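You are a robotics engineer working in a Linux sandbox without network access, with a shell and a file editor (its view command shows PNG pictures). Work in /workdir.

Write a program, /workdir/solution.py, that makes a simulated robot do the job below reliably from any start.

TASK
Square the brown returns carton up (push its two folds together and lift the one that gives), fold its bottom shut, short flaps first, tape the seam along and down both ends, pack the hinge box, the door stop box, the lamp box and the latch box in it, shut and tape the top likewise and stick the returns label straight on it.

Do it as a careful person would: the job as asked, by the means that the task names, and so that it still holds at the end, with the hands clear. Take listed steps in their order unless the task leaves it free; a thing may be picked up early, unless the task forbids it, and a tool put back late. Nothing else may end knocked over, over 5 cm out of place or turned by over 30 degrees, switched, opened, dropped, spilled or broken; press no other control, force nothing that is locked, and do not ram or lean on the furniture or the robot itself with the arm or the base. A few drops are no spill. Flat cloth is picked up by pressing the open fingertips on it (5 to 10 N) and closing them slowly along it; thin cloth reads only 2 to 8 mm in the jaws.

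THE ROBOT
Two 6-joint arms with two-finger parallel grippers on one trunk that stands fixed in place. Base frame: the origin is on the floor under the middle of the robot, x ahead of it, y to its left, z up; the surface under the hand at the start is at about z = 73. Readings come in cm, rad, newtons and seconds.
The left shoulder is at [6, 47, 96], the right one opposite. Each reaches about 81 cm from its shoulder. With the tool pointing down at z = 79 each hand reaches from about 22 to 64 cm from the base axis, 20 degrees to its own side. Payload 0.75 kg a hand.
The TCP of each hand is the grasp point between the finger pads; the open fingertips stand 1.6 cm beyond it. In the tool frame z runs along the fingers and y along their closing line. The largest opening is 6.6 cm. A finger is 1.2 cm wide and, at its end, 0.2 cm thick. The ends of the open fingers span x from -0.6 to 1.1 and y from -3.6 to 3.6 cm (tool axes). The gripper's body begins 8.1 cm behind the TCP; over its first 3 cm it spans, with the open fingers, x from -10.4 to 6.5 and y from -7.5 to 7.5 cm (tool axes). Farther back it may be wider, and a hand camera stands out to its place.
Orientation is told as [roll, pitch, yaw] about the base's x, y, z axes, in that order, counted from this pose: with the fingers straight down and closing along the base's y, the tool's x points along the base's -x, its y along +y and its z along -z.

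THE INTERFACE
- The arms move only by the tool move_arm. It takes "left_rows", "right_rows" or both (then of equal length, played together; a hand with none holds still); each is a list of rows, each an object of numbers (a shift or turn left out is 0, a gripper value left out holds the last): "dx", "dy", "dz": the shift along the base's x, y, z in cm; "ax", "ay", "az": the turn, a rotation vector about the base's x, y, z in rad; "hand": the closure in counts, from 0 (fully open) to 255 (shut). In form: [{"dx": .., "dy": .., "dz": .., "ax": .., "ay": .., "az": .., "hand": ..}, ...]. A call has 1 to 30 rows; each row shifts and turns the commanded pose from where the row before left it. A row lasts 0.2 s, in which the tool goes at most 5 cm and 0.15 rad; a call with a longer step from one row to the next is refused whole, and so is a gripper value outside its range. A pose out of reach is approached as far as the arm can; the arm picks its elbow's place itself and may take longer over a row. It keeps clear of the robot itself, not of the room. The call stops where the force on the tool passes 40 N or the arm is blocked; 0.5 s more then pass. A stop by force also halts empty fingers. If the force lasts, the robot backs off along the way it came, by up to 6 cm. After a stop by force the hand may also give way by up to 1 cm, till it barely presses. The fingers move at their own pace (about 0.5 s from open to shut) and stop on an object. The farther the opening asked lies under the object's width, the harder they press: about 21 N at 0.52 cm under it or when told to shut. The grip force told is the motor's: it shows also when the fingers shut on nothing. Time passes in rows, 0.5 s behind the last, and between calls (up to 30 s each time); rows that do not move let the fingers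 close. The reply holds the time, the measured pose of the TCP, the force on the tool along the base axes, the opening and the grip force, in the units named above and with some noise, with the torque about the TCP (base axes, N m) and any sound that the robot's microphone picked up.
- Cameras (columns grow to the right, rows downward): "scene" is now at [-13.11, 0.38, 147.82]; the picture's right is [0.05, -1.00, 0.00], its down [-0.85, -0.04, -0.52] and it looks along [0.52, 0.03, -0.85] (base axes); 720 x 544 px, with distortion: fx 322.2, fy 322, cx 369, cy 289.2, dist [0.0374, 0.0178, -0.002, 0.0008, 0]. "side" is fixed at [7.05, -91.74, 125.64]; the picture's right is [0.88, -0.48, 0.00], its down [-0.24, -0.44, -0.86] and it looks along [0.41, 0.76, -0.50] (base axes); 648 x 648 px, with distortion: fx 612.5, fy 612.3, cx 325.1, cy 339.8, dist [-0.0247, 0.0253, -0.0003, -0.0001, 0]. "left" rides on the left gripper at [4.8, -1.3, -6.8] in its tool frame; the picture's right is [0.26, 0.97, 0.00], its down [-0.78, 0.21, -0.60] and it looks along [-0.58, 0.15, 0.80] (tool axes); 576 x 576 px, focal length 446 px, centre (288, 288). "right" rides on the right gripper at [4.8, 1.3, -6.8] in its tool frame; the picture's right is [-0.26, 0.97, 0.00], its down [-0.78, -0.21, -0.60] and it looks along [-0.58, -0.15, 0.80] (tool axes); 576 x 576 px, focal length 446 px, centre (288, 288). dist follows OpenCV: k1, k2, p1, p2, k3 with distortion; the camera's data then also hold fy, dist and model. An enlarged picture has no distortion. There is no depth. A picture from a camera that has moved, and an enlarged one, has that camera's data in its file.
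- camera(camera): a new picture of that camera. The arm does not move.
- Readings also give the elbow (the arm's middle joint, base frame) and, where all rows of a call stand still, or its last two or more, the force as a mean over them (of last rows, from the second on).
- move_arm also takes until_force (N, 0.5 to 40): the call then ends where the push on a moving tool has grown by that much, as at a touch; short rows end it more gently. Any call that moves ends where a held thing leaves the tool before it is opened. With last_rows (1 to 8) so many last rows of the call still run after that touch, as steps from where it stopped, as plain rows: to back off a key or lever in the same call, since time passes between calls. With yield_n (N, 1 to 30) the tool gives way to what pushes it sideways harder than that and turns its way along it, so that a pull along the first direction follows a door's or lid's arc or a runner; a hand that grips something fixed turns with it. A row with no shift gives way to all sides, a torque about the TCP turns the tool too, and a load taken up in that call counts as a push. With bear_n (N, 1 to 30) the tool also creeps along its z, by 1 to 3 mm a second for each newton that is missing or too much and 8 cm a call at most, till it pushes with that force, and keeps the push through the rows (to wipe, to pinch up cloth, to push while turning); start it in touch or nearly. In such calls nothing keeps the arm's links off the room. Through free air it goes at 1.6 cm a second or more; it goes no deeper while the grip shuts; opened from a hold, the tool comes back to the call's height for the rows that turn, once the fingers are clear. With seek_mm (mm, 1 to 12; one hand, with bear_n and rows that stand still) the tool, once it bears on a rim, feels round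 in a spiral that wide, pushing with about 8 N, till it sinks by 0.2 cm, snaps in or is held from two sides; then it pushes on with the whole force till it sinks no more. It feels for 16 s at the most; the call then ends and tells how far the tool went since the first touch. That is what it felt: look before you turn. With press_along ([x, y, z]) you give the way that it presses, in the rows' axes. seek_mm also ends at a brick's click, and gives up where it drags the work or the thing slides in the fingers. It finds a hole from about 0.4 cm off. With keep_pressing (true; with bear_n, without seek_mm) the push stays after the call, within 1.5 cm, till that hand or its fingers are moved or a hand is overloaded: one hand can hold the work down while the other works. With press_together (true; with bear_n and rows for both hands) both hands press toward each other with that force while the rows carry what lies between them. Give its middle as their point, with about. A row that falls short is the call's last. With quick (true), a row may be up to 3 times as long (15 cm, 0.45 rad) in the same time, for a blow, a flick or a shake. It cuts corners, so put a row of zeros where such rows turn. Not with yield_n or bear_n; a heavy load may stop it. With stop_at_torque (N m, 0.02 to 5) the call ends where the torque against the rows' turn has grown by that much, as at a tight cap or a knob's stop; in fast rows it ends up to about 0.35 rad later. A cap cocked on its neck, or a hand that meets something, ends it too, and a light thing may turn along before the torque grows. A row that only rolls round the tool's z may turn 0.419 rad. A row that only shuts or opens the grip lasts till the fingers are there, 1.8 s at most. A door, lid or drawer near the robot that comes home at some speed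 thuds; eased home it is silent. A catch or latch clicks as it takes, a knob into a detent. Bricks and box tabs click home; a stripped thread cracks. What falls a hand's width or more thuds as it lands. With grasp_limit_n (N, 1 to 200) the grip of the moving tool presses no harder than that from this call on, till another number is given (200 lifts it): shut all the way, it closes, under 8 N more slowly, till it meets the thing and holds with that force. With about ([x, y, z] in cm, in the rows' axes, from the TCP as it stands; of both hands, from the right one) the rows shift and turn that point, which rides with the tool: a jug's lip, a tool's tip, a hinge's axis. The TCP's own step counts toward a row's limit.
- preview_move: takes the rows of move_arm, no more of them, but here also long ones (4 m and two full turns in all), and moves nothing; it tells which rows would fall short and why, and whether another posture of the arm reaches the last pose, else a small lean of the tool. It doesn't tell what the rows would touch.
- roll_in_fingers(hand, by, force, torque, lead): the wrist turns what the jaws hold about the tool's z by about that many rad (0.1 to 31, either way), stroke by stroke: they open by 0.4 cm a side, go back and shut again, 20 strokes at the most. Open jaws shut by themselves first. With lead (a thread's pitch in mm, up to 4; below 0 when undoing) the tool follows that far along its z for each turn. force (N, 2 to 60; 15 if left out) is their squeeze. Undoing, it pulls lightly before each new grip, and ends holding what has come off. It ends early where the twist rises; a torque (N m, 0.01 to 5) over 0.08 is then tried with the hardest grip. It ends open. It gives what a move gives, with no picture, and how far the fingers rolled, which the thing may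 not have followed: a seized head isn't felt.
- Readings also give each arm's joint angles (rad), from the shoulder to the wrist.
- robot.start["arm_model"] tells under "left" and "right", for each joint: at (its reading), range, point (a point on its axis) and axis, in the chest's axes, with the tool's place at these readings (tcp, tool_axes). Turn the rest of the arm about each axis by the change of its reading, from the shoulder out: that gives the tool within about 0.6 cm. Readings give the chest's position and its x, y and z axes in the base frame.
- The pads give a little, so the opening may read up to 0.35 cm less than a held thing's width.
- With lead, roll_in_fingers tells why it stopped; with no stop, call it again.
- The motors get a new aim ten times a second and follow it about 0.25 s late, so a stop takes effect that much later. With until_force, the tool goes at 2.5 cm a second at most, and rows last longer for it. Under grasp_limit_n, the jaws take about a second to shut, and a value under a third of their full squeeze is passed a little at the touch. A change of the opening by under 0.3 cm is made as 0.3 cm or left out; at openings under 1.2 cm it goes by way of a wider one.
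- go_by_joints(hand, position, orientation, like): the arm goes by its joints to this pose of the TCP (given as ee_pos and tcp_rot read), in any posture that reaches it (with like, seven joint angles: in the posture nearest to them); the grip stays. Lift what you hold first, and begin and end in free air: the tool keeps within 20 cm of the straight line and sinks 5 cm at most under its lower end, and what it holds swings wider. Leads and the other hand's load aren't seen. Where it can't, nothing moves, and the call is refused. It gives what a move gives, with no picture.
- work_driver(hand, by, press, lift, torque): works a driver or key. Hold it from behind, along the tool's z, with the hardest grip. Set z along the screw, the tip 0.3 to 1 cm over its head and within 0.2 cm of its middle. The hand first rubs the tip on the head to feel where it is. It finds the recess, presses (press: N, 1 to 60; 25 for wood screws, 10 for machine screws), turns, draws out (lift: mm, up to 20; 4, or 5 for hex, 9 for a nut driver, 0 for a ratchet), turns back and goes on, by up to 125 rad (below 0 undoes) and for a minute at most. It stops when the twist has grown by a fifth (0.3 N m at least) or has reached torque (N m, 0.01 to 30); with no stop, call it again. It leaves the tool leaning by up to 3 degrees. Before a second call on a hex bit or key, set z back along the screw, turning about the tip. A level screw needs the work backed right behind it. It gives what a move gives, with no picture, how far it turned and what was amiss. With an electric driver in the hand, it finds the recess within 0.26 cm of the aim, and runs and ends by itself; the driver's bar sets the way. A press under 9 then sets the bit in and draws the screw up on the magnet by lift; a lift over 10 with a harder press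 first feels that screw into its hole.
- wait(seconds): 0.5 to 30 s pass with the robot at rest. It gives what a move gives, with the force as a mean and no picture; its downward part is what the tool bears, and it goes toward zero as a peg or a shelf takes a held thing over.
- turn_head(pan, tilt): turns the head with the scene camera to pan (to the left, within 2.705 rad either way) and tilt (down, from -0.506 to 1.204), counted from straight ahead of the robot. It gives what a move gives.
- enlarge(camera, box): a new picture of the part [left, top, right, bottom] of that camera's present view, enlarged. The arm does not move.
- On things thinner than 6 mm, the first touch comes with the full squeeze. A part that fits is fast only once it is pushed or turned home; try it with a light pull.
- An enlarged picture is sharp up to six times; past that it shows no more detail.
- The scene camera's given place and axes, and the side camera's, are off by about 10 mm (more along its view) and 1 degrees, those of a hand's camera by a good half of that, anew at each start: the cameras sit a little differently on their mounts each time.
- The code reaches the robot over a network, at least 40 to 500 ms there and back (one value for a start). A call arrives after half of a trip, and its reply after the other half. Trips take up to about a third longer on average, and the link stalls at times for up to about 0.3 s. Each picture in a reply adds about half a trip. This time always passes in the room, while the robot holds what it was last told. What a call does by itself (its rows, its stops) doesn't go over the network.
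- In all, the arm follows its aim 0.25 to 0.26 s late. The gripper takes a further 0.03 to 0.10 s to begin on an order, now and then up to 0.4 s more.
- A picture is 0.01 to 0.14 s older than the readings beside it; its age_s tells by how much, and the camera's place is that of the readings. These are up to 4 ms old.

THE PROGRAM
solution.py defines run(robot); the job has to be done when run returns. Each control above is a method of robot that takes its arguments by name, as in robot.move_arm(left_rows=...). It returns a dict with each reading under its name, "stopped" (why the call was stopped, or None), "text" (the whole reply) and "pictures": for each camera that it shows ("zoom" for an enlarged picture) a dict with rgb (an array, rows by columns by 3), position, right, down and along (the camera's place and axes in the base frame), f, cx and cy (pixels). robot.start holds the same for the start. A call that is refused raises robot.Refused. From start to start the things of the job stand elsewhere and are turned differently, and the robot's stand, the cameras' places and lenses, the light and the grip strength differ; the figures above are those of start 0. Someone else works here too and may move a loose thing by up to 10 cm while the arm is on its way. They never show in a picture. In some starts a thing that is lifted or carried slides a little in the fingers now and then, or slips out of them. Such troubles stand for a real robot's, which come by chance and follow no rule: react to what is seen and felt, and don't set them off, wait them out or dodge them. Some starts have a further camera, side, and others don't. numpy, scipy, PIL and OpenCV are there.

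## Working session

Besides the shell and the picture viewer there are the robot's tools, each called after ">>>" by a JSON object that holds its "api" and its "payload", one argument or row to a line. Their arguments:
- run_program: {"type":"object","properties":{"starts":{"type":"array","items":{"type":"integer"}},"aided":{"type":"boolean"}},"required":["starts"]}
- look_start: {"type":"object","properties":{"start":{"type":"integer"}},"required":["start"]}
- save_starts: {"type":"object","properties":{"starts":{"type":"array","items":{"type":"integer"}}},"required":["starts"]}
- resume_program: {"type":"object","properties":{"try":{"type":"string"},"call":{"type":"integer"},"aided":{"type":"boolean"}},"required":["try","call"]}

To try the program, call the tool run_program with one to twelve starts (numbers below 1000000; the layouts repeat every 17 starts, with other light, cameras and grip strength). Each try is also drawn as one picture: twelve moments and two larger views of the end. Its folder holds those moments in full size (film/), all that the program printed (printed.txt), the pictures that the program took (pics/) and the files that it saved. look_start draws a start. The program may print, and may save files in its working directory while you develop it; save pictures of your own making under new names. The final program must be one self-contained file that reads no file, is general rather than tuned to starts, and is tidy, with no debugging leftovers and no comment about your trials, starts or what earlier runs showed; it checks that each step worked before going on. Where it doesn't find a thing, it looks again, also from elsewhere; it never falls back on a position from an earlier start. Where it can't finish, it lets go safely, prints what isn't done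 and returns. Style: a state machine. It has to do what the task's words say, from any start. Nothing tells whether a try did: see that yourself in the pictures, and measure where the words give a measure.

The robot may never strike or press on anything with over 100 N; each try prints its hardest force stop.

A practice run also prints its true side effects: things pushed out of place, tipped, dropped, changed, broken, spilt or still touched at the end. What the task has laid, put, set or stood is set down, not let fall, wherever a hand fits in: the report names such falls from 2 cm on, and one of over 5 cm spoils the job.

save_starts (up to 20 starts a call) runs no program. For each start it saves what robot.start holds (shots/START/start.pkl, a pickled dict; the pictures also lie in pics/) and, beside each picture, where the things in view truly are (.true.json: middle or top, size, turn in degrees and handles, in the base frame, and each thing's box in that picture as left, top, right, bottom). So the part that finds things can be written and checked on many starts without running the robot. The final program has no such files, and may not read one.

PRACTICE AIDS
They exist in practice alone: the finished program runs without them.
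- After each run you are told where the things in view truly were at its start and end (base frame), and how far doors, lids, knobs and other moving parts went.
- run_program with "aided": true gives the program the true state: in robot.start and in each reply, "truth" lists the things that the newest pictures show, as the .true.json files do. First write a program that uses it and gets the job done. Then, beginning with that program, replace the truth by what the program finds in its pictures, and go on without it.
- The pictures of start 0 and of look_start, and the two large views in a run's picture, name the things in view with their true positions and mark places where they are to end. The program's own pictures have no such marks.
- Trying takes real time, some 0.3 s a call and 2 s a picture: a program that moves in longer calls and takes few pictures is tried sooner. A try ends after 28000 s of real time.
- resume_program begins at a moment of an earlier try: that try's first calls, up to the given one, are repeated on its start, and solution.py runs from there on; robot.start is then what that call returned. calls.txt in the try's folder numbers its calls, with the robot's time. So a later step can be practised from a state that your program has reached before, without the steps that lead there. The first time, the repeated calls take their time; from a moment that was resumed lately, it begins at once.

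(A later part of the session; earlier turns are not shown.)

```bash
cd /workdir && ls src && wc -l src/*.py && cat src/e_job.py
```

```text
a_base.py
b_arms.py
c_things.py
c_views.py
d_fit.py
d_gsolid.py
d_look.py
e_job.py
f_job.py
g_main.py
z_dev.py
   336 src/a_base.py
   315 src/b_arms.py
   160 src/c_things.py
   195 src/c_views.py
   172 src/d_fit.py
   152 src/d_gsolid.py
   201 src/d_look.py
   833 src/e_job.py
   352 src/f_job.py
   133 src/g_main.py
   150 src/z_dev.py
  2999 total


# ---------------------------------------------------------------- the job

FLAT = dict(roll=90, corner=2)
PINCH_X = 45.0
BEHIND_CARTON = Pose(np.array([46, -48, 106.0]), tool(50, 0))
BOTTOM, TURNING, PACKING, TOP, LABELLING = range(5)


class Work:
    """What all steps share: the arms, the eyes, and what is known of the things."""

    def __init__(self, robot):
        self.arms = Arms(robot)
        self.eyes = Eyes(self.arms)
        self.mishaps = Trouble, robot.Refused, ValueError, IndexError, cv2.error
        self.carton = self.gun = self.gun_home = self.board = self.tray = self.label = None
        self.label_grasp = self.box_taken = None
        self.held = GUN_HELD.inverse()
        self.boxes, self.packed = {}, []
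        self.stage, self.troubles, self.errands = BOTTOM, 0, 0
        self.squeeze, self.overbend, self.spread, self.lean, self.bearing = 20, 129, 15, 3.5, 0
        self.gun_in_place, self.taped, self.label_off = True, False, False

    @property
    def home(self):
        """Where the carton is worked on: clear of the tape gun, and out of the boxes' way or in both hands' reach."""
        y = max(-28 if self.stage == PACKING else -22, self.gun_home.at(ROLL)[1] + 20.5)
        return Carton(38.5, y, -57 if self.stage == PACKING else min(-55 + 1.8 * (y + 22), -47))

    @property
    def at_open_end(self):
        """The state that works on the standing carton while its flaps are up."""
        return self.pack if self.stage == PACKING else self.fold_short_flaps

    def others(self, *without):
        """The blocks of everything on the bench but the carton."""
        blocks = [box for name, box in self.boxes.items() if name not in without]
        blocks += [standing(self.tray, TRAY)] + [self.board] * ("board" not in without)
        blocks += feeder_blocks(self.label)[:1 if "label" in without else 2]
        return blocks + ([] if self.gun is None or "gun" in without else gun_blocks(self.gun))

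    def travel(self, hand, poses, *without, **how):
        self.arms.travel(hand, poses, self.others(*without) + self.carton.blocks(), **how)

    def park(self, *hands):
        for hand in hands or HANDS:
            if norm(self.arms.pose(hand).p - PARK[hand].p) > 3:
                self.travel(hand, PARK[hand])

    def look(self, **doubts):
        if self.taped or self.stage in (TURNING, LABELLING):
            doubts.update(flaps=0, corner=1)
        self.carton = self.eyes.carton(self.carton, **doubts)
        return self.carton

    def find_gun(self):
        """The gun's home is where it was first seen, or where someone else has put it since."""
        near = self.gun or self.gun_home
        try:
            self.gun = self.eyes.gun(near, self.carton)
        except Trouble:
            if self.board is None:
                raise
            self.travel(RIGHT, BEHIND_CARTON)
            self.gun = self.eyes.gun(near, self.carton)
            self.park(RIGHT)
        if self.gun_home is None or self.gun_in_place and norm(self.gun.p - self.gun_home.p) > 3.5:
            self.gun_home = self.gun

    def find_box(self, name):
        self.boxes[name] = self.eyes.box(name, self.boxes.get(name), self.tray, self.carton, self.gun)
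        return self.boxes[name]

    def is_skewed(self, below=85.5):
        return self.stage == BOTTOM and self.carton.corner < below

    def unmoved(self):
        """Makes sure that nobody has moved the carton while the arms were on their way."""
        before = self.carton
        if not self.look(place=5, yaw=10).lies_at(before, 1.0, 5):
            raise Trouble("the carton has been moved")

    def best(self, what, options, room, cost=lambda option: 0, enough=2.0):
        """The option that leaves the most room, up to enough, for the least cost."""
        worth, choice, gap = -np.inf, None, -np.inf
        for option in sorted(options, key=cost):
            if enough - cost(option) <= worth:
                break
            left = room(option)
            if min(left, enough) - cost(option) > worth:
                worth, choice, gap = min(left, enough) - cost(option), option, left
        if gap < -0.8:
            raise Trouble(f"there is no room to {what}")
        return choice

    def shove(self, goal):
        """Pushes the standing carton toward a place, with the fingertips on one of its walls."""
        arms, now, others = self.arms, self.carton, self.others()

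        def fingers(way, side, along, hand, skew, tilt):
            walls = [c.wall(side) for c in way]
            poses = [tip(w.at((along, 1.5, 0.6)), tool(azimuth(-w.R[:, 2]) + skew, tilt)) for w in walls]
            return [poses[0].shifted(3 * walls[0].R[:, 2])] + poses

        def room(option):
            poses, hand = fingers(*option), option[3]
            return min(arms.room(hand, poses, others, 0), arms.room(hand, poses[:1], now.blocks(), 0),
                       gap_between(outline(option[0][-1].blocks()), others))

        def cost(option):
            end = option[0][-1]
            return 0.5 * np.hypot(end.x - goal.x, end.y - goal.y) + 0.17 * abs(end.yaw - goal.yaw) + abs(option[4]) / 90

        pushes = [(now.pushed(side, along, distance), side, along) for side in range(4)
                  for along in np.linspace(-0.4, 0.4, 9) * SPAN[side] for distance in (2, 4, 6, 8, 10, 12)]
        option = self.best("push the carton", [(*push, *how) for push in pushes for how in
                                               itertools.product(HANDS[::-1], (0, 40, -40), (35, 55))], room, cost, 1.5)
        poses, hand = fingers(*option), option[3]
        arms.grip(hand, 0)
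        self.travel(hand, poses)
        self.unmoved()
        arms.glide(**{hand: poses[1:]}, step=1)
        arms.glide(**{hand: poses[-1].back(4)})
        self.carton = option[0][-1]
        self.park(hand)


class Opening(Work):
    """From the flat carton to a square tube that stands with its bottom flaps up."""

    def fold_poses(self, carton):
        """The left fingertips as a stop at the left fold, and the right ones beside the right fold."""
        middle = level(carton.pose.p, BENCH) - 2 * carton.m
        return (tip(middle - 21.4 * carton.e, tool(carton.yaw + 10, 28, 90)),
                tip(middle + 22.1 * carton.e + 0.2 * Z, tool(carton.yaw + 180, 9, 180)))

    def opening_room(self, carton):
        stop, pusher = self.fold_poses(carton)
        others = self.others("board")
        return min(self.arms.room(LEFT, [stop.shifted(2 * carton.e), stop], others, 0),
                   self.arms.room(RIGHT, [pusher], others), gap_between(outline(carton.blocks()), others))

    def drag_poses(self, carton):
        """Fingertips on the flat carton: the left ones near its left corner, the right ones beyond its middle."""
        middle = level(carton.pose.p, BENCH + 1.0)
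        return {LEFT: tip(middle - 16 * carton.e - 9 * carton.m, tool(carton.yaw + 25, 12)),
                RIGHT: tip(middle + 3 * carton.e, tool(carton.yaw + 120, 4))}

    def drag_flat(self):
        """Draws the flat carton to where both hands get at its folds; it takes two hands to turn it."""
        arms, now = self.arms, self.look(place=5, yaw=10)
        start, others = self.drag_poses(now), self.others()

        def room(place):
            left = [start[LEFT], self.drag_poses(place)[LEFT]]
            return min(self.opening_room(place), np.inf if place.yaw == now.yaw else arms.room(LEFT, left, others, 0))

        places = [now.but(x=x, y=y, yaw=yaw) for x in np.arange(PINCH_X, 35, -2) for y in np.arange(-36, -2, 1.5)
                  for yaw in (now.yaw, -90)[:1 + (abs(now.yaw + 90) > 4)]]
        goal = self.best("open the carton", places, room,
                         lambda c: 0.07 * (PINCH_X - c.x) + 0.02 * abs(c.yaw + 90) + 0.02 * abs(c.y - now.y), 1.8)
        if room(now) > min(room(goal), 1.6) - 0.5 or now.lies_at(goal, 0.7, 3):
            return self.open_up
        end = self.drag_poses(goal)
        if goal.yaw == now.yaw:
            del start[LEFT]
        for hand in start:
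            arms.grip(hand, 0)
            self.travel(hand, [start[hand].shifted(5 * Z), start[hand], end[hand]])
        self.unmoved()
        arms.reach(**{hand: pose.shifted(0.8 * Z) for hand, pose in start.items()})
        height = {hand: arms.press(hand, pose, -8 * Z).p[2] for hand, pose in start.items()}
        arms.glide(**{h: Push(Pose(level(end[h].p, height[h]), end[h].R), -9 * Z)
                      for h in start}, step=1, twist=0.04)
        arms.glide(**{hand: arms.pose(hand).shifted(6 * Z) for hand in start})
        self.carton = goal
        self.park()
        return self.drag_flat

    def open_up(self):
        """Pushes the two folds together and lifts the right one, which gives."""
        arms, carton = self.arms, self.carton
        stop, pusher = self.fold_poses(carton)
        e = carton.e
        arms.grip(LEFT, 0)
        arms.grip(RIGHT, JAW)
        self.travel(LEFT, [stop.shifted(9 * Z), stop, stop.shifted(2 * e)])
        self.travel(RIGHT, [pusher.shifted(9 * Z), pusher, pusher.shifted(-13 * e + 16 * Z)])
        self.unmoved()
        arms.reach(left=stop.shifted(0.8 * Z), right=pusher.shifted(0.8 * Z))
        stop = arms.press(LEFT, stop, -4 * Z)
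        pusher = arms.press(RIGHT, pusher, -4 * Z).shifted(0.3 * Z)
        arms.glide(right=pusher.shifted(0.5 * Z))
        arms.reach(right=pusher, tolerance=0.1)
        arms.glide(left=Push(stop, -5 * Z + 4 * e), right=pusher.shifted(-2 * e), step=0.5)
        squeeze, self.squeeze = -self.squeeze * e, min(self.squeeze + 3, 26)
        pusher = arms.press(RIGHT, pusher.shifted(-2 * e), squeeze, within=4)
        swing = [pusher.shifted(WIDE * ((cos(a) - 1) * e + sin(a) * Z)) for a in range(80)]
        arms.glide(right=[Push(swing[a], squeeze) for a in (3, 6, 10, 14)], step=0.3)
        arms.glide(right=[Push(swing[a], squeeze * max(0, 1 - (a - 14) / 24)) for a in range(20, 45, 6)], step=1)
        if arms.error(RIGHT) @ e > -2:
            arms.glide(right=swing[50:75:6], step=1)
            arms.glide(right=[swing[a].shifted((74 - a) / 22 * e) for a in range(66, 10, -8)], step=1.5)
        else:
            arms.glide(right=[Push(swing[a], -5 * e) for a in (26, 14, 2)] + [swing[2].shifted(2 * e)], step=1)
        arms.glide(left=stop.shifted(-0.5 * e + 10 * Z), right=swing[18].shifted(3 * e + 9 * Z))
        self.carton = carton.but(corner=15)
        self.park()
        if self.look(place=2, yaw=5, corner=12).corner < 10:
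            raise Trouble("the carton has not opened")
        return self.push_out

    def raised_edge(self, carton):
        """The point on the free edge of the far flap that lies abreast of the carton's middle."""
        flap = carton.flap(FAR)
        return flap.at((flap.local(carton.pose.p)[0], FLAP / 2, 0))

    def push_out(self):
        """Pushes the half-open carton away from the platform, so that the hand fits in between."""
        now = self.carton
        goal = now.but(x=PINCH_X + 0.5, y=now.y + (PINCH_X - now.x) * now.m[1])
        if now.x > PINCH_X - 1.1:
            return self.stand_up
        start, end = (tip(self.raised_edge(c) + 1.5 * c.e - 1.1 * c.m - 1.5 * Z, tool(c.yaw + 90, 0))
                      for c in (now, goal))
        start = start.shifted(-1.2 * now.m)
        self.arms.grip(RIGHT, JAW)
        self.travel(RIGHT, [start.shifted(6 * Z), start, end])
        self.arms.reach(right=[start, end], step=1, twist=0.04)
        self.arms.glide(right=[end.shifted(-now.m), end.shifted(-now.m + 7 * Z)])
        self.carton = goal
        self.park(RIGHT)
        self.look(place=3, yaw=8, corner=5)
        return self.push_out

    def flap_pinch(self, carton, along, tilt, side=FAR):
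        """The right hand holding a long flap of the standing carton from above."""
        return Pose(carton.flap(side).at((along, 2.9, 0)), tool(carton.yaw + 90, tilt, -90))

    def stand_up_way(self, stood, skew):
        """The right hand's way under the far flap, up with the carton and down to where it stands."""
        carton = self.carton
        edge, m = self.raised_edge(carton), carton.m
        R, skewed = tool(carton.yaw + 90, 40, -90), turn(Y, skew)
        under = [tip(edge + ahead * m + up * Z, R @ skewed, -np.sign(R[2, 1])) for ahead, up in
                 ((-1.2, 6), (-1.2, -1.1), (1.8, -3.3), (2.5, 1.6))]
        hanging = Pose(level(carton.pose.p, 103) - 1.3 * m, tool(carton.yaw + 90, 5, -90) @ skewed)
        rise = [(under[-1].toward(hanging, f), sin(75 * f) / sin(75)) for f in np.linspace(0.2, 1, 5)]
        rise = [Pose(level(pose.p, under[-1].p[2] + share * (103 - under[-1].p[2])), pose.R) for pose, share in rise]
        down = self.flap_pinch(stood, carton.wall(FAR).local(edge)[0], -10)
        return under, rise, [Pose(down.p, down.R @ skewed)]

    def stand_up(self):
        """Pinches the far flap, lifts the carton by it and stands it on its top flaps."""
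        arms, stood = self.arms, self.home.but(corner=26, far=-12)
        skew = self.best("take the far flap", (0, 15, 28),
                         lambda s: 6 * arms.leeway(RIGHT, sum(self.stand_up_way(stood, s), [])), lambda s: s / 80)
        under, rise, (down,) = self.stand_up_way(stood, skew)
        arms.grip(RIGHT, JAW)
        self.travel(RIGHT, under + rise + [down])
        self.unmoved()
        arms.glide(right=under[1:3], step=1.5)
        arms.glide(right=under[3], step=1)
        if not 0.05 < arms.grip(RIGHT, 0) < 1.5:
            raise Trouble("the far flap is not in the fingers")
        arms.glide(right=rise, step=1.5, twist=0.06)
        arms.glide(right=[down.shifted(3.5 * Z), down], step=1, twist=0.05)
        self.carton = stood
        if abs(self.look(place=3, yaw=10, corner=12, roll=12).roll) > 30:
            raise Trouble("the carton does not stand")
        arms.grip(RIGHT, 2.5)
        arms.reach(right=self.flap_pinch(self.look(place=2, yaw=5, corner=6, roll=8, flaps=10), 2, -3), step=1)
        return self.pinch_far_flap

    def wall_push(self, carton, how, gap=0.0):
        """The shut left fingers on the left wall."""
        wall, (skew, tilt, roll) = carton.wall(LEFT_END), how
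        R = tool(carton.yaw + (carton.corner - 100) / 2 + skew, tilt, roll)
        return Push(tip(wall.at((-3, 2.8, 0.5 + gap)), R), -3 * wall.R[:, 2] * (gap <= 0))

    def take_far_flap(self):
        arms, carton = self.arms, self.carton
        pinch = self.flap_pinch(carton, 2, 3)
        way = [raised(RIGHT, pinch, 5), pinch, self.flap_pinch(carton.at_place_of(self.home), 2, 0)]
        if not arms.postures_for(RIGHT, way, False):
< truncated lines 312-575 >
..., 3, 146), (-8, 10, 110), (4, 12, 85))


class Taping(Work):
    """Tapes the seam with the gun in the right hand, from the right end to the left one."""

    def gun_way(self, gun, hold, pivot):
        """The hand's way to a lying gun and up with it, and its leeway.

        Where the wrist would get straight or reach its end, the gun's head rises, or it turns about the pivot.
        """
        def way(skew, pitch):
            lying = gun.turned(Z, skew, gun.at(pivot))
            low = lying @ hold
            lifted = [low.turned(lying.R[:, 1], -share * pitch, low.p).shifted(up * Z)
                      for share, up in ((0.1, 2.5), (0.6, 7), (1, 12))]
            return [low.back(3).shifted(3 * Z), low] + lifted

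        def leeway(option):
            return self.arms.leeway(RIGHT, way(*option), True)

        option = max(itertools.product((0, 5, -5, 10, -10), (0, 12, 24)),
                     key=lambda option: 10 * min(leeway(option), 0.3) - abs(option[0]) / 12 - option[1] / 60)
        return way(*option), leeway(option)

    def fetch_gun(self):
        arms = self.arms
        self.find_gun()
        way, leeway = self.gun_way(self.gun, GUN_GRASP, GUN_GRASP.p)
        here, at_home = (gap_between(outline(gun_blocks(gun)), [self.board]) for gun in (self.gun, self.gun_home))
        cramped = here < min(at_home, 0) - 1.5 or arms.room(RIGHT, way[:2], self.carton.blocks()) < 0
        if self.gun.R[2, 2] < 0.9 or leeway < 0.05 or cramped:
            return self.rescue_gun
        arms.grip(RIGHT, JAW)
        self.travel(RIGHT, way, bent=True)
        self.take_handle([way[1].back(3), way[1]])
        self.hold_gun(GUN_HELD.inverse())
        arms.glide(right=way[2:-1], step=0.6, twist=0.04)
        arms.glide(right=way[-1], step=1.5, twist=0.06)
        return self.return_gun if self.taped else self.tape_right_end

    def take_handle(self, poses, squeeze=200):
        if norm(self.eyes.gun(self.gun, self.carton).p - self.gun.p) > 1:
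            raise Trouble("the tape gun has been moved")
        for pose in poses:
            self.arms.reach(right=pose)
        if not 1.2 < self.arms.grip(RIGHT, 0, squeeze) < (2.6 if abs(self.gun.R[2, 2]) > 0.5 else 4.8):
            raise Trouble("the tape gun's handle is not in the fingers")
        self.gun_in_place = False

    def dragging_way(self, goal, tilt, roll):
        """The hand's way as it draws a lying gun to a goal by its handle."""
        hold = Pose(GUN_GRASP.p - 2 * X, tool(0, tilt, roll))
        return [self.gun.toward(goal, share) @ hold for share in np.linspace(0, 1, 5)]

    def tipping_way(self, goal, tilt, roll):
        """The hand's way as it draws a gun that stands on an edge to a goal, and tips it toward its underside."""
        gun, az = self.gun, azimuth(self.gun.R[:, 0])
        hold = gun.inverse() @ Pose(gun.at(2 * X) + 0.3 * Z, tool(az, tilt, roll))
        there = gun.turned(Z, wrap(azimuth(goal.R[:, 0]) - az), gun.p)
        under = -there.R[:, 2]
        there = there.shifted(level(goal.p - gun.p) - 2 * GUN_HEIGHT * under)
        edge = level(there.p, BENCH) + GUN_HEIGHT * under
        drawn = [gun.toward(there, share) for share in np.linspace(0, 1, 5)]
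        tipped = [there.turned(np.cross(Z, under), 48 * share, edge).shifted(share * Z) for share in (0.35, 0.7, 1)]
        return [pose @ hold for pose in drawn + tipped]

    def turning_way(self, goal, tilt, roll):
        """The hand's way as it lifts a gun by its handle's end till it hangs, and lays it down on its other side."""
        az, ahead = azimuth(self.gun.R[:, 0]), azimuth(goal.R[:, 0])
        end = Pose(self.gun.at(-2.5 * X) + 0.2 * Z, tool(az, tilt, roll))
        over = [Pose(level(goal.at(12 * X), BENCH + 32), tool(az + share * wrap(ahead - az - 180), 0, roll))
                for share in np.linspace(0, 1, 5)]
        down = [Pose(goal.at((along, 0, up)), tool(ahead, slant, roll + 180))
                for along, up, slant in ((12, 28, 42), (6, 20, 42), (0, 10, 35), (-2.5, -0.2, 25))]
        return [end, end.shifted(2 * heading(az) + 14 * Z)] + over + down

    def rescue_gun(self):
        """Brings a fallen gun to where it can be taken, with its roll upward."""
        arms, home, up = self.arms, self.gun_home, self.gun.R[2, 2]
        way_to = self.turning_way if up < -0.5 else self.tipping_way if up < 0.5 else self.dragging_way
        blocks = self.others("gun") + self.carton.blocks()
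        goals = [home.turned(Z, yaw, home.at(GUN_MIDDLE)).shifted(np.array([x, y, 0]))
                 for x in (-2, -5) for y in (0, -4, 4) for yaw in (0, 20, -20, 40, 60)]
        goals = [goal for goal in goals if gap_between(outline(gun_blocks(goal)), blocks) > 1.5
                 and arms.leeway(RIGHT, [(goal @ GUN_GRASP).back(4), goal @ GUN_GRASP], True) > 0.1]

        def poses(option):
            way = way_to(*option)
            return [way[0].back(6)] + way + [way[-1].back(7)]

        way = poses(self.best("bring the tape gun back", list(itertools.product(goals, (10, -15, 30, 45), (0, 180))),
                              lambda option: arms.room(RIGHT, poses(option), blocks, 4),
                              lambda option: norm(option[0].p - home.p) / 10 + abs(option[1] - 10) / 50, 1.5))
        arms.grip(RIGHT, JAW)
        self.travel(RIGHT, way)
        self.take_handle([way[1].back(3), way[1]], 11 if up < -0.5 else 200)
        arms.glide(right=way[2:-1], step=1.2, twist=0.07)
        arms.grip(RIGHT, JAW)
        arms.glide(right=way[-1], step=1)
        self.gun = home
        self.park(RIGHT)
        return self.see_gun_back if self.taped else self.fetch_gun

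    def hold_gun(self, held):
        self.gun, self.held = None, held
        self.arms.carry(RIGHT, np.c_[held.at(GUN_BALLS[:, :3]), GUN_BALLS[:, 3]], held.at(GUN_MIDDLE), GUN_WEIGHT)

    def check_gun(self, droop=2.5):
        """Sees how the gun sits in the fingers."""
        if self.arms.opening(RIGHT) < 1.0:
            raise Trouble("the tape gun has slipped out")
        hand = self.arms.pose(RIGHT)
        self.hold_gun(hand.inverse() @ self.eyes.held_gun(hand @ self.held, droop))

    def can_tape(self):
        """Whether the gun reaches both ends of the carton, however it droops, and the left hand the flaps."""
        guns = [self.roller(*stop).pose @ self.held for stop in TAPE_WAY + TAPE_AWAY]
        ways = [(RIGHT, [gun @ GUN_HELD.turned(Y, droop, GUN_HELD.p) for gun in guns]) for droop in (-3.5, 5)]
        return (self.carton.lies_at(self.home, 4.5, 14) and reaches(LEFT, self.steadying(-10, 7, 40, 75, 0)) and
                all(self.arms.leeway(*way) > 0.1 for way in ways + [(LEFT, [self.left_finger(-9.5, -3.3, 0.6)])]))

    def roller(self, s, z, lean, along=0.0, down=0.0):
        """The roller over a point of the seam, pushing; lean is the gun's slope, 90 with its head straight down."""
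        lid = self.carton.lid
        head = -cos(lean) * lid.R[:, 0] - sin(lean) * Z
        gun = placing(ROLLER, lid.at((s, 0, z)), np.stack([head, np.cross(-lid.R[:, 1], head), -lid.R[:, 1]], 1))
        return Push(gun @ self.held.inverse(), along * lid.R[:, 0] - down * Z, gun.at(ROLLER))

    def draw_tape(self, first, again, trouble):
        """Takes the roller along a way, and back and forth deeper each time till tape is heard being drawn.

        The ways are made for a depth, which takes up the play of the gun in the fingers; the left hand bears
        harder each time, so that the carton stays. Gives the depth that served.
        """
        arms = self.arms
        for depth in np.arange(0, 3.1, 0.6):
            if depth > 1:
                self.check_gun(5)
            pose, force, _ = arms.goal[LEFT]
            arms.heard()
            arms.glide(Push(pose, max(force[2] - 3, -self.bearing) * Z) if depth else None,
                       (again if depth else first)(depth), step=0.6)
            if "rip" in arms.heard():
                return depth
        raise Trouble(f"the tape has not caught on the {trouble}")

    def roll_along(self, *stops):
        """Presses the roller on the seam at the first stop and rolls through the others, steering back at each."""
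        arms, (s, lean) = self.arms, stops[0]
        push = self.roller(s, TAPE_TOP, lean, 0, ROLLER_PUSH)
        top = TAPE_TOP + arms.press(RIGHT, *push).p[2] - push.pose.p[2]
        for leg in zip(stops, stops[1:]):
            def way(depth):
                return [self.roller(s, top - depth / 3, lean, -1, ROLLER_PUSH) for s, lean in leg]

            arms.steer(RIGHT, self.carton.m)
            top -= self.draw_tape(lambda depth: way(depth)[1:], way, "top") / 3
            self.check_gun()
        return top

    def rub_wall(self, end, lean, depth, heights):
        """Rubs tape on an end wall through the heights, from the last of which it goes back; gives the depth."""
        def way(more):
            return [self.roller(end * (TAPE_END - depth - more), z, lean, -ROLLER_PUSH * end) for z in heights]

        return depth + self.draw_tape(way, way, "wall")

    def brace(self):
        """Slides the left fingers toward the carton's middle while the roller holds it, so that it can't tip."""
        arms, lid = self.arms, self.carton.lid
        pose, force, _ = arms.goal[LEFT]
        ahead = (-4.3 - lid.local(pose.at(1.6 * Z))[0]) * lid.R[:, 0]
        share = next((share for share in (1, 0.7, 0.4) if reaches(LEFT, pose.shifted(share * ahead))), 0)
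        self.bearing = TWO_TIPS
        arms.glide([Push(pose, force), Push(pose.shifted(share * ahead), force)],
                   self.roller(TAPE_END, -3.5, 70, -3), step=0.6)

    def tape_right_end(self):
        """Starts the tape low on the right wall and draws it up, over the edge and along the first part of the seam."""
        arms = self.arms
        self.travel(RIGHT, [self.roller(*stop).pose for stop in TAPE_WAY], gently=True)
        before = self.look(place=1, yaw=3, corner=1, flaps=2)
        for gap, droop in ((3, 8), (1.5, 2.5)):
            self.check_gun(droop)
            arms.reach(right=self.roller(TAPE_END + gap, -3.5, 70))
        self.brace()
        depth = self.rub_wall(1, 70, 0.5, (-3.5, -TAPE_DROP))
        depth = self.rub_wall(1, 70, depth + 0.2, (-TAPE_DROP, -3, 0))
        over = [self.roller(TAPE_END - min(depth, 1.5), TAPE_TOP + 1.2, 70), self.roller(11, TAPE_TOP + 1.2, 72)]
        arms.glide(right=over, step=0.6)
        if not self.look(place=2, yaw=4, corner=1, flaps=2).lies_at(before, 4, 10):
            raise Trouble("the tape gun has pushed the carton away")
        self.check_gun()
        arms.reach(right=self.roller(10.8, TAPE_TOP + 1.2, 72), step=0.8)
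        self.roll_along((10.8, 72), (7, 74), (3, 76))
        self.look(place=2, yaw=4, corner=1, flaps=2)
        return self.tape_left_end

    def steadying(self, s, t, skew, tilt, roll):
        return tip(self.carton.lid.at((s, t, 0.3)), tool(self.carton.yaw - skew, tilt, roll))

    def steady(self, other):
        """Moves the left fingertips onto the far flap, clear of the other arm, and presses the carton down."""
        arms, carton = self.arms, self.carton
        spots = itertools.product((-6, -8, -10), (5.8, 7), (50, 35, 65), (55, 65, 45, 75), (-90, 0, 90))
        blocks = self.others()

        def room(how):
            pose = self.steadying(*how)
            return min(arms.room(LEFT, [pose.shifted(4 * Z), pose], blocks, 0, other),
                       arms.room(LEFT, [pose.shifted(Z)], carton.blocks(), 0) + 1)

        how = self.best("steady the carton", [how for how in spots if reaches(LEFT, self.steadying(*how))], room,
                        lambda how: (how[1] - 5.8) / 4 + abs(how[3] - 55) / 60 + abs(how[4]) / 300, 1.4)
        spot = self.steadying(*how)
        arms.rise(LEFT, 5)
        arms.grip(LEFT, 0)
        self.travel(LEFT, [spot.shifted(4 * Z), spot])
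        arms.reach(left=spot.shifted(Z))
        self.bearing = ONE_TIP if how[4] else TWO_TIPS
        arms.press(LEFT, spot, -0.75 * self.bearing * Z)

    def tape_left_end(self):
        """Draws the tape along the rest of the seam, round the left edge and down the left wall."""
        arms = self.arms
        self.steady(arms.swept(RIGHT, [self.roller(*stop).pose for stop in TAPE_WAY[4:] + TAPE_AWAY]))
        self.look(place=2, yaw=4, corner=1, flaps=2)
        self.check_gun()
        top = self.roll_along((3, 76), (-2, 84), (-7, 92), (-11.8, 100))
        arms.glide(right=[self.roller(-12, top + 1, 105), self.roller(-12.5, top + 1.2, 150)], twist=0.07)
        self.check_gun()
        arms.reach(right=[self.roller(-TAPE_END - 1, z, 150) for z in (top, -0.8)], step=1)
        depth = self.rub_wall(-1, 150, 0.3, (-0.5, -2.5))
        self.rub_wall(-1, 150, depth + 0.3, (-1.5, -TAPE_DROP))
        self.carton, self.taped = self.carton.but(near=89, far=89), True
        arms.glide(right=[self.roller(*stop) for stop in TAPE_AWAY], step=1.5)
        arms.glide(left=arms.goal[LEFT].pose, step=0.5)
        arms.rise(LEFT, 6)
        self.park(LEFT)
        return self.return_gun

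    def put_gun_back(self):
        arms = self.arms
        way = self.gun_way(self.gun_home, GUN_LAID, GUN_MIDDLE)[0]
        lying = way[1] @ GUN_LAID.inverse()
        self.travel(RIGHT, way[::-1], gently=True, bent=True)
        self.check_gun(6)
        off = level(lying.at(ROLL) - (way[1] @ self.held).at(ROLL))
        away, laid, *above = (pose.shifted(off) for pose in way)
        arms.reach(right=above[1], step=1.5)
        arms.glide(right=[above[0], Push(laid, -GUN_WEIGHT * Z)], step=0.5)
        arms.carry(RIGHT)
        arms.grip(RIGHT, JAW)
        self.gun, self.held = lying, GUN_HELD.inverse()
        if arms.move(right=away):
            arms.rise(RIGHT, 4)
        self.park(RIGHT)

    def return_gun(self):
        self.put_gun_back()
        return self.see_gun_back

    def see_gun_back(self):
        """Sees to it that the gun lies at its home, but does not let that hold up the job for long."""
        self.find_gun()
        off = self.gun_home.inverse() @ self.gun
        self.gun_in_place = norm(off.at(GUN_MIDDLE) - GUN_MIDDLE) < 3.5 and norm(log(off.R)) < np.radians(18)
        self.errands += 1
        return self.check_tape if self.gun_in_place or self.errands > MOST_ERRANDS else self.fetch_gun

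    def check_tape(self):
        """Looks along the seam and at the left wall from the head, and at the right wall with the right hand."""
        arms, carton = self.arms, self.look(place=3, yaw=8)
        viewpoint = tip(carton.lid.at((LONG / 2 + 9, 0, 4)), tool(carton.yaw + 180, 25))
        self.travel(RIGHT, viewpoint)
        right_end = self.eyes.taped_end(carton)
        self.park(RIGHT)
        self.taped, self.errands = False, 0
        if not (right_end and self.eyes.taped_seam(carton)):
            raise Trouble("the tape has a gap")
        self.stage += 1
        return self.peel_label if self.stage == LABELLING else self.lay_on_side
```

```bash
cd /workdir && sed -n 305,578p src/e_job.py
```

```text
        after = now.but(corner=np.clip(self.overbend - 45, now.corner, 90))

        def poses(how):
            return ([self.wall_push(now, how, 5).pose] + [self.wall_push(c, how).pose for c in way]
                    + [self.wall_push(after, how, gap).pose for gap in (1, 5)])

        how = self.best("push the left wall", list(itertools.product((0, -12, 12, -25), (60, 50, 70), (90, -90))),
                        lambda h: arms.room(LEFT, poses(h), others, 0), lambda h: abs(h[0]) / 40 + abs(h[1] - 60) / 50, 1.2)
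        arms.grip(LEFT, 0)
        self.travel(LEFT, poses(how))
        arms.glide(left=self.wall_push(now, how, 1).pose)
        arms.glide([self.wall_push(c, how) for c in way], [self.flap_pinch(c, along, -2) for c in way], step=1.2)
        arms.glide(poses(how)[-2:], self.flap_pinch(after, along, -2), step=1.2)
        self.carton = after

    def square_up(self):
        """Draws the carton to its place by the far flap, squares it and lets go to see how it stays."""
        arms = self.arms
        along = self.carton.wall(FAR).local(arms.pose(RIGHT).p)[0]
        self.carton = self.carton.but(roll=0, far=-5).at_place_of(self.home)
        arms.glide(right=self.flap_pinch(self.carton, along, -2), step=1, twist=0.05)
        skewed = self.is_skewed()
        if skewed:
            self.push_left_wall(along)
        arms.grip(RIGHT, 3)
        arms.wait(2.5)
        carton = self.look(place=3, yaw=8, corner=18 if skewed else 4, flaps=8)
        self.overbend += skewed * np.clip(0.85 * (91 - carton.corner), 0, 15)
        if self.is_skewed() or not carton.lies_at(self.home, 1.5, 4):
            arms.reach(right=self.flap_pinch(carton, 2, -3), step=1)
            return self.pinch_far_flap
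        arms.rise(RIGHT, 6)
        self.park()
        return self.at_open_end


class Shutting(Work):
    """Folds the flaps at the upper end; the left hand ends up holding them down."""

    def spread_flap(self):
        """Bends a long flap outward that leans in, where it bars the way of the boxes and of the short flaps."""
        arms, carton = self.arms, self.carton
        angle, self.spread = -self.spread, min(self.spread + 5, 30)
        side, bent = (NEAR, carton.but(near=angle)) if carton.near > carton.far else (FAR, carton.but(far=angle))
        pinch = self.flap_pinch(carton, 0, 0, side)
        out = self.flap_pinch(bent, 0, -0.8 * angle if side == NEAR else 0.4 * angle, side)
        arms.grip(RIGHT, 4)
        self.travel(RIGHT, [raised(RIGHT, pinch, 5), pinch, out])
        self.unmoved()
        arms.reach(right=pinch)
        if arms.grip(RIGHT, 0) < 0.05:
            raise Trouble("the long flap is not in the fingers")
        arms.glide(right=[Push(pinch, -8 * Z), Push(out, -8 * Z)], step=0.4, rest=4)
        arms.grip(RIGHT, 4)
        arms.rise(RIGHT, 6)
        self.carton = bent.toward(carton, 0.4)
        self.park(RIGHT)
        return self.at_open_end

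    def edge_press(self, hand, angle):
        """A hand's fingers with their lower edges on the free edge of its short flap."""
        flap = self.carton.but(**{hand: angle}).flap(LEFT_END if hand == LEFT else RIGHT_END)
        R = tool(self.carton.yaw, 56) if hand == LEFT else tool(self.carton.yaw + 180, 50)
        return placing((1.16, 0, 0.1), flap.at((0, FLAP / 2, 0)), R)

    def fold_short_flaps(self):
        """Presses each short flap over by its edge, as a push on its face would only slide the carton away."""
        arms, carton = self.arms, self.look(place=5, yaw=10, corner=5, flaps=25)
        if not carton.lies_at(self.home, 2.8, 8) or self.is_skewed(83):
            self.park()
            return self.take_far_flap
        creased = min(carton.left, carton.right) > 30
        if max(carton.near, carton.far) > (8 if creased else self.lean):
            return self.spread_flap
        if creased:
            return self.hold_left_flap
        hand, now = (RIGHT, carton.right) if carton.right <= 30 else (LEFT, carton.left)
        start = self.edge_press(hand, now)
        way = [a for a in np.linspace(now, 92, 12)[1:] if a < 60 or reaches(hand, self.edge_press(hand, a))]
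        arms.grip(hand, JAW)
        self.travel(hand, [start.shifted(4 * Z), start, self.edge_press(hand, way[-1])])
        self.unmoved()
        arms.reach(**{hand: start.shifted(0.8 * Z)})
        lower = arms.press(hand, start, -7 * Z).p - start.p
        if arms.move(**{hand: [Push(self.edge_press(hand, a).shifted(lower), -(7 + a / 50) * Z) for a in way]},
                     step=0.7, until_force=25):
            self.lean -= 2
            raise Trouble(f"the {hand} flap does not give")
        arms.glide(**{hand: [self.edge_press(hand, a).shifted(up * Z) for a, up in ((60, 1.5), (40, 2), (25, 5))]})
        self.carton = carton.but(**{hand: 50})
        return self.fold_short_flaps

    def left_finger(self, s, t, z):
        """The open left hand with its near fingertip at t across the lid and its far one at s along it.

        It points askew to the carton, which keeps the wrist from being straight.
        """
        skew = np.clip(-39 - self.carton.yaw, 0, 32)
        return tip(self.carton.lid.at((s + JAW * sin(skew), t, z)), tool(self.carton.yaw + skew, 58), -1)

    def cage(self, angle, t=-10.2, down=0.0, inward=0.0):
        """One left finger on the left flap, and the other one outside the near wall."""
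        carton = self.carton.but(left=angle)
        s, _, z = carton.lid.local(carton.flap(LEFT_END).at((0, 0.4, 0.6)))
        pose = tip(carton.lid.at((s, t, z)), tool(carton.yaw, 52), -1)
        return Push(pose, inward * carton.m - down * Z, pose.at((0, 2, 1.6)))

    def hold_left_flap(self):
        arms, carton = self.arms, self.carton
        first = self.cage(carton.left - 10).pose
        arms.grip(LEFT, JAW)
        self.travel(LEFT, [first.back(7), first, self.cage(95).pose])
        self.unmoved()
        arms.reach(left=first.back(5))
        arms.reach(left=first)
        arms.track(LEFT, [self.cage(carton.left + f * (95 - carton.left), down=2 + 3 * f) for f in (0.3, 0.65, 1)], 0.3)
        self.carton = carton.but(left=95)
        if self.look(place=2, yaw=5, corner=3, flaps=15).left < 83:
            raise Trouble("the left flap is not held down")
        return self.crease_right_flap

    def crease_right_flap(self):
        """Pinches the right flap toward its wall, so that it springs back no further than level."""
        arms, carton = self.arms, self.carton
        above, low, astride = (tip(carton.lid.at((s, 0, z)), tool(carton.yaw + 180, 5, 90))
                               for s, z in ((10.5, 9), (10.5, -2.85), (11.5, -2.85)))
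        arms.grip(RIGHT, JAW)
        self.travel(RIGHT, [raised(RIGHT, above, 0), low])
        arms.reach(right=above.shifted(-3 * Z))
        arms.glide(right=[Push(low, -4 * Z), Push(astride, -2 * Z)], step=1.5)
        for opening in (1.7, 1.1, JAW):
            arms.grip(RIGHT, opening)
        arms.glide(right=astride.shifted(9 * Z), step=3)
        self.carton = carton.but(right=88)
        return self.fold_far_flap

    def right_finger(self, s, t, z, lean=-11):
        """The shut right fingers at a point of the lid; they lean to reach beyond the far flap, or to clear the near one."""
        return tip(self.carton.lid.at((s, t, z)), turn(self.carton.e, lean) @ tool(self.carton.yaw + 180, 17))

    def fold_far_flap(self):
        """The right hand pushes the far flap shut while the left one keeps the carton from sliding."""
        arms, carton = self.arms, self.carton
        behind = max(carton.lid.local(carton.flap(FAR).at((0, FLAP / 2, 0)))[1], 8.7) + 2.4
        s = next((s for s in (-4.5, -3, -1.5) if reaches(RIGHT, self.right_finger(s, behind + 1.5, 6.3, 16))), 0)
        arms.grip(RIGHT, 0)
        self.travel(RIGHT, [self.right_finger(s, behind + 1.5, 6.3, 16), self.right_finger(s, 2.4, 0.2)])
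        carton = self.look(place=2, yaw=5, corner=3, flaps=12)
        if carton.right < 82:
            return self.crease_right_flap
        m = carton.m
        arms.bias[LEFT] *= 0.5
        arms.reach(self.cage(97, -9.1, 3), self.right_finger(s, behind, 5.5, 14), step=1)
        way = ((9, 5.5, 1, 0), (7, 5.3, 3, 1), (5, 4.8, 4, 3), (2.8, 3.3, 3, 6), (2.4, 1.5, 1, 7))
        arms.glide([self.cage(97, -9.1, 3, inward) for _, _, inward, _ in way],
                   [Push(self.right_finger(s, t, z, 2 * t - 10), -inward * m - down * Z) for t, z, inward, down in way],
                   step=1)
        arms.glide(self.cage(97, -9.1, 2), Push(self.right_finger(s, 2.4, 0.2), -12 * Z), step=1)
        arms.glide(left=[self.cage(92, -10.2), self.cage(60).pose, self.left_finger(-9, -10.4, 6)])
        self.carton = carton.but(far=88, left=88)
        if self.look(place=3, yaw=8, corner=3, flaps=15).far < 75:
            raise Trouble("the far flap has not folded")
        return self.fold_near_flap

    def press_far_flap(self, shift=np.zeros(3)):
        """Presses the half-open far flap shut with the right fingertips, which may then draw the carton along."""
        above, down = self.right_finger(-2, 3.5, 8), self.right_finger(-2, 2.4, 0.2)
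        self.arms.grip(RIGHT, 0)
        self.travel(RIGHT, [above, down, down.shifted(shift)])
        self.unmoved()
        self.arms.glide(right=[Push(down, -12 * Z), Push(down.shifted(shift), -12 * Z)], step=0.8)

    def bring_home(self):
        """Pushes the carton, whose far flap is folded, to its place, or draws it there if it stands too far out."""
        now, goal = self.carton, self.carton.at_place_of(self.home)
        shift = goal.pose.p - now.pose.p
        if shift @ now.m > -2.5 or abs(goal.yaw - now.yaw) > 12:
            return self.shove(goal)
        self.press_far_flap(shift)
        self.arms.rise(RIGHT, 9)
        self.carton = goal.but(yaw=now.yaw)
        self.park(RIGHT)

    def hold_far_flap(self):
        """Presses the half-open far flap shut again, and brings the left hand before the near one."""
        arms = self.arms
        if not self.look(place=5, yaw=10).lies_at(self.home, 3.5, 9):
            self.bring_home()
            return self.hold_far_flap
        self.press_far_flap()
        self.carton = self.carton.but(far=88, left=88, right=88)
        arms.grip(LEFT, JAW)
        self.travel(LEFT, [self.left_finger(-9, -10.8, 12), self.left_finger(-9, -10.8, 6)])
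        return self.fold_near_flap

    def fold_near_flap(self):
        """The left hand pushes the near flap shut, and ends with a finger on each long flap."""
        arms, m = self.arms, self.carton.m
        s = min(self.carton.lid.local(arms.pose(RIGHT).p)[0] - 5, -6.5)
        way = ((-8, 5.5, 2, 0), (-6.5, 5.2, 4, 1), (-5, 4.5, 4, 3), (-3.8, 3.4, 2, 5), (-3.3, 2.0, 0, 7))
        arms.reach(left=self.left_finger(s, -10, 5.8))
        arms.track(LEFT, [Push(self.left_finger(s, t, z), inward * m - down * Z) for t, z, inward, down in way], tries=1)
        arms.bias[LEFT] *= 0.5
        arms.glide(left=Push(self.left_finger(s, -3.3, 0.6), -15 * Z), step=1)
        arms.rise(RIGHT, 10)
        self.carton = self.carton.but(near=88, far=88)
        self.park(RIGHT)
        return self.check_long_flaps

    def check_long_flaps(self):
        carton = self.look(place=2, yaw=6, corner=3, flaps=15)
        if min(carton.near, carton.far) < 82:
            raise Trouble("the long flaps are not shut")
        if self.can_tape() and abs(carton.lid.local(self.arms.pose(LEFT).at(1.6 * Z))[1]) < 1.9:
            return self.fetch_gun
        self.arms.rise(LEFT, 9)
        self.carton = carton.but(near=55, far=55)
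        return self.hold_long_flaps

    def hold_long_flaps(self):
        """Presses the half-open long flaps shut with the left hand, once the carton stands where it can be taped."""
        arms, carton = self.arms, self.look(place=5, yaw=10, corner=3, flaps=20)
        if not self.can_tape():
            self.park()
            self.bring_home()
            return self.hold_long_flaps
        above, down = (self.left_finger(-9.5, -3.3, z) for z in (8, 0.6))
        arms.grip(LEFT, JAW)
        self.travel(LEFT, [above, down])
        self.unmoved()
        arms.reach(left=above.toward(down, 0.35))
        arms.glide(left=Push(down, -15 * Z), step=0.8)
        arms.settle(LEFT, tolerance=0.6, free=Z)
        self.carton = carton.but(near=88, far=88)
        return self.check_long_flaps


GUN_GRASP = Pose(np.array([4.8, 0, -0.4]), tool(0, 35, 180))
GUN_HELD = Pose(np.array([4.7, 0, -0.4]), tool(0, 48, 180))
GUN_LAID = Pose(np.array([4.7, 0, -0.2]), tool(0, 42, 180))
ONE_TIP, TWO_TIPS = 14, 23  # newtons that fingertips may press with, without digging into the card
ROLLER_PUSH, MOST_ERRANDS = 5, 6
TAPE_END, TAPE_DROP = LONG / 2 + CARD + ROLLER_RADIUS, 5.8
TAPE_TOP = CARD / 2 + ROLLER_RADIUS
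TAPE_WAY = ((TAPE_END + 4, -2, 70), (TAPE_END, -TAPE_DROP, 70), (TAPE_END, 2, 70), (3, 2, 76), (-12, 2, 100),
            (-13, 2, 150), (-TAPE_END, -TAPE_DROP, 150))
TAPE_AWAY = ((-TAPE_END - 1.5, -TAPE_DROP, 150), (-TAPE_END - 1.5, 3, 146), (-8, 10, 110), (4, 12, 85))


class Taping(Work):
    """Tapes the seam with the gun in the right hand, from the right end to the left one."""

    def gun_way(self, gun, hold, pivot):
        """The hand's way to a lying gun and up with it, and its leeway.

        Where the wrist would get straight or reach its end, the gun's head rises, or it turns about the pivot.
        """
        def way(skew, pitch):
            lying = gun.turned(Z, skew, gun.at(pivot))
            low = lying @ hold
            lifted = [low.turned(lying.R[:, 1], -share * pitch, low.p).shifted(up * Z)
                      for share, up in ((0.1, 2.5), (0.6, 7), (1, 12))]
            return [low.back(3).shifted(3 * Z), low] + lifted

        def leeway(option):
            return self.arms.leeway(RIGHT, way(*option), True)

        option = max(itertools.product((0, 5, -5, 10, -10), (0, 12, 24)),
                     key=lambda option: 10 * min(leeway(option), 0.3) - abs(option[0]) / 12 - option[1] / 60)
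        return way(*option), leeway(option)

    def fetch_gun(self):
        arms = self.arms
        self.find_gun()
```

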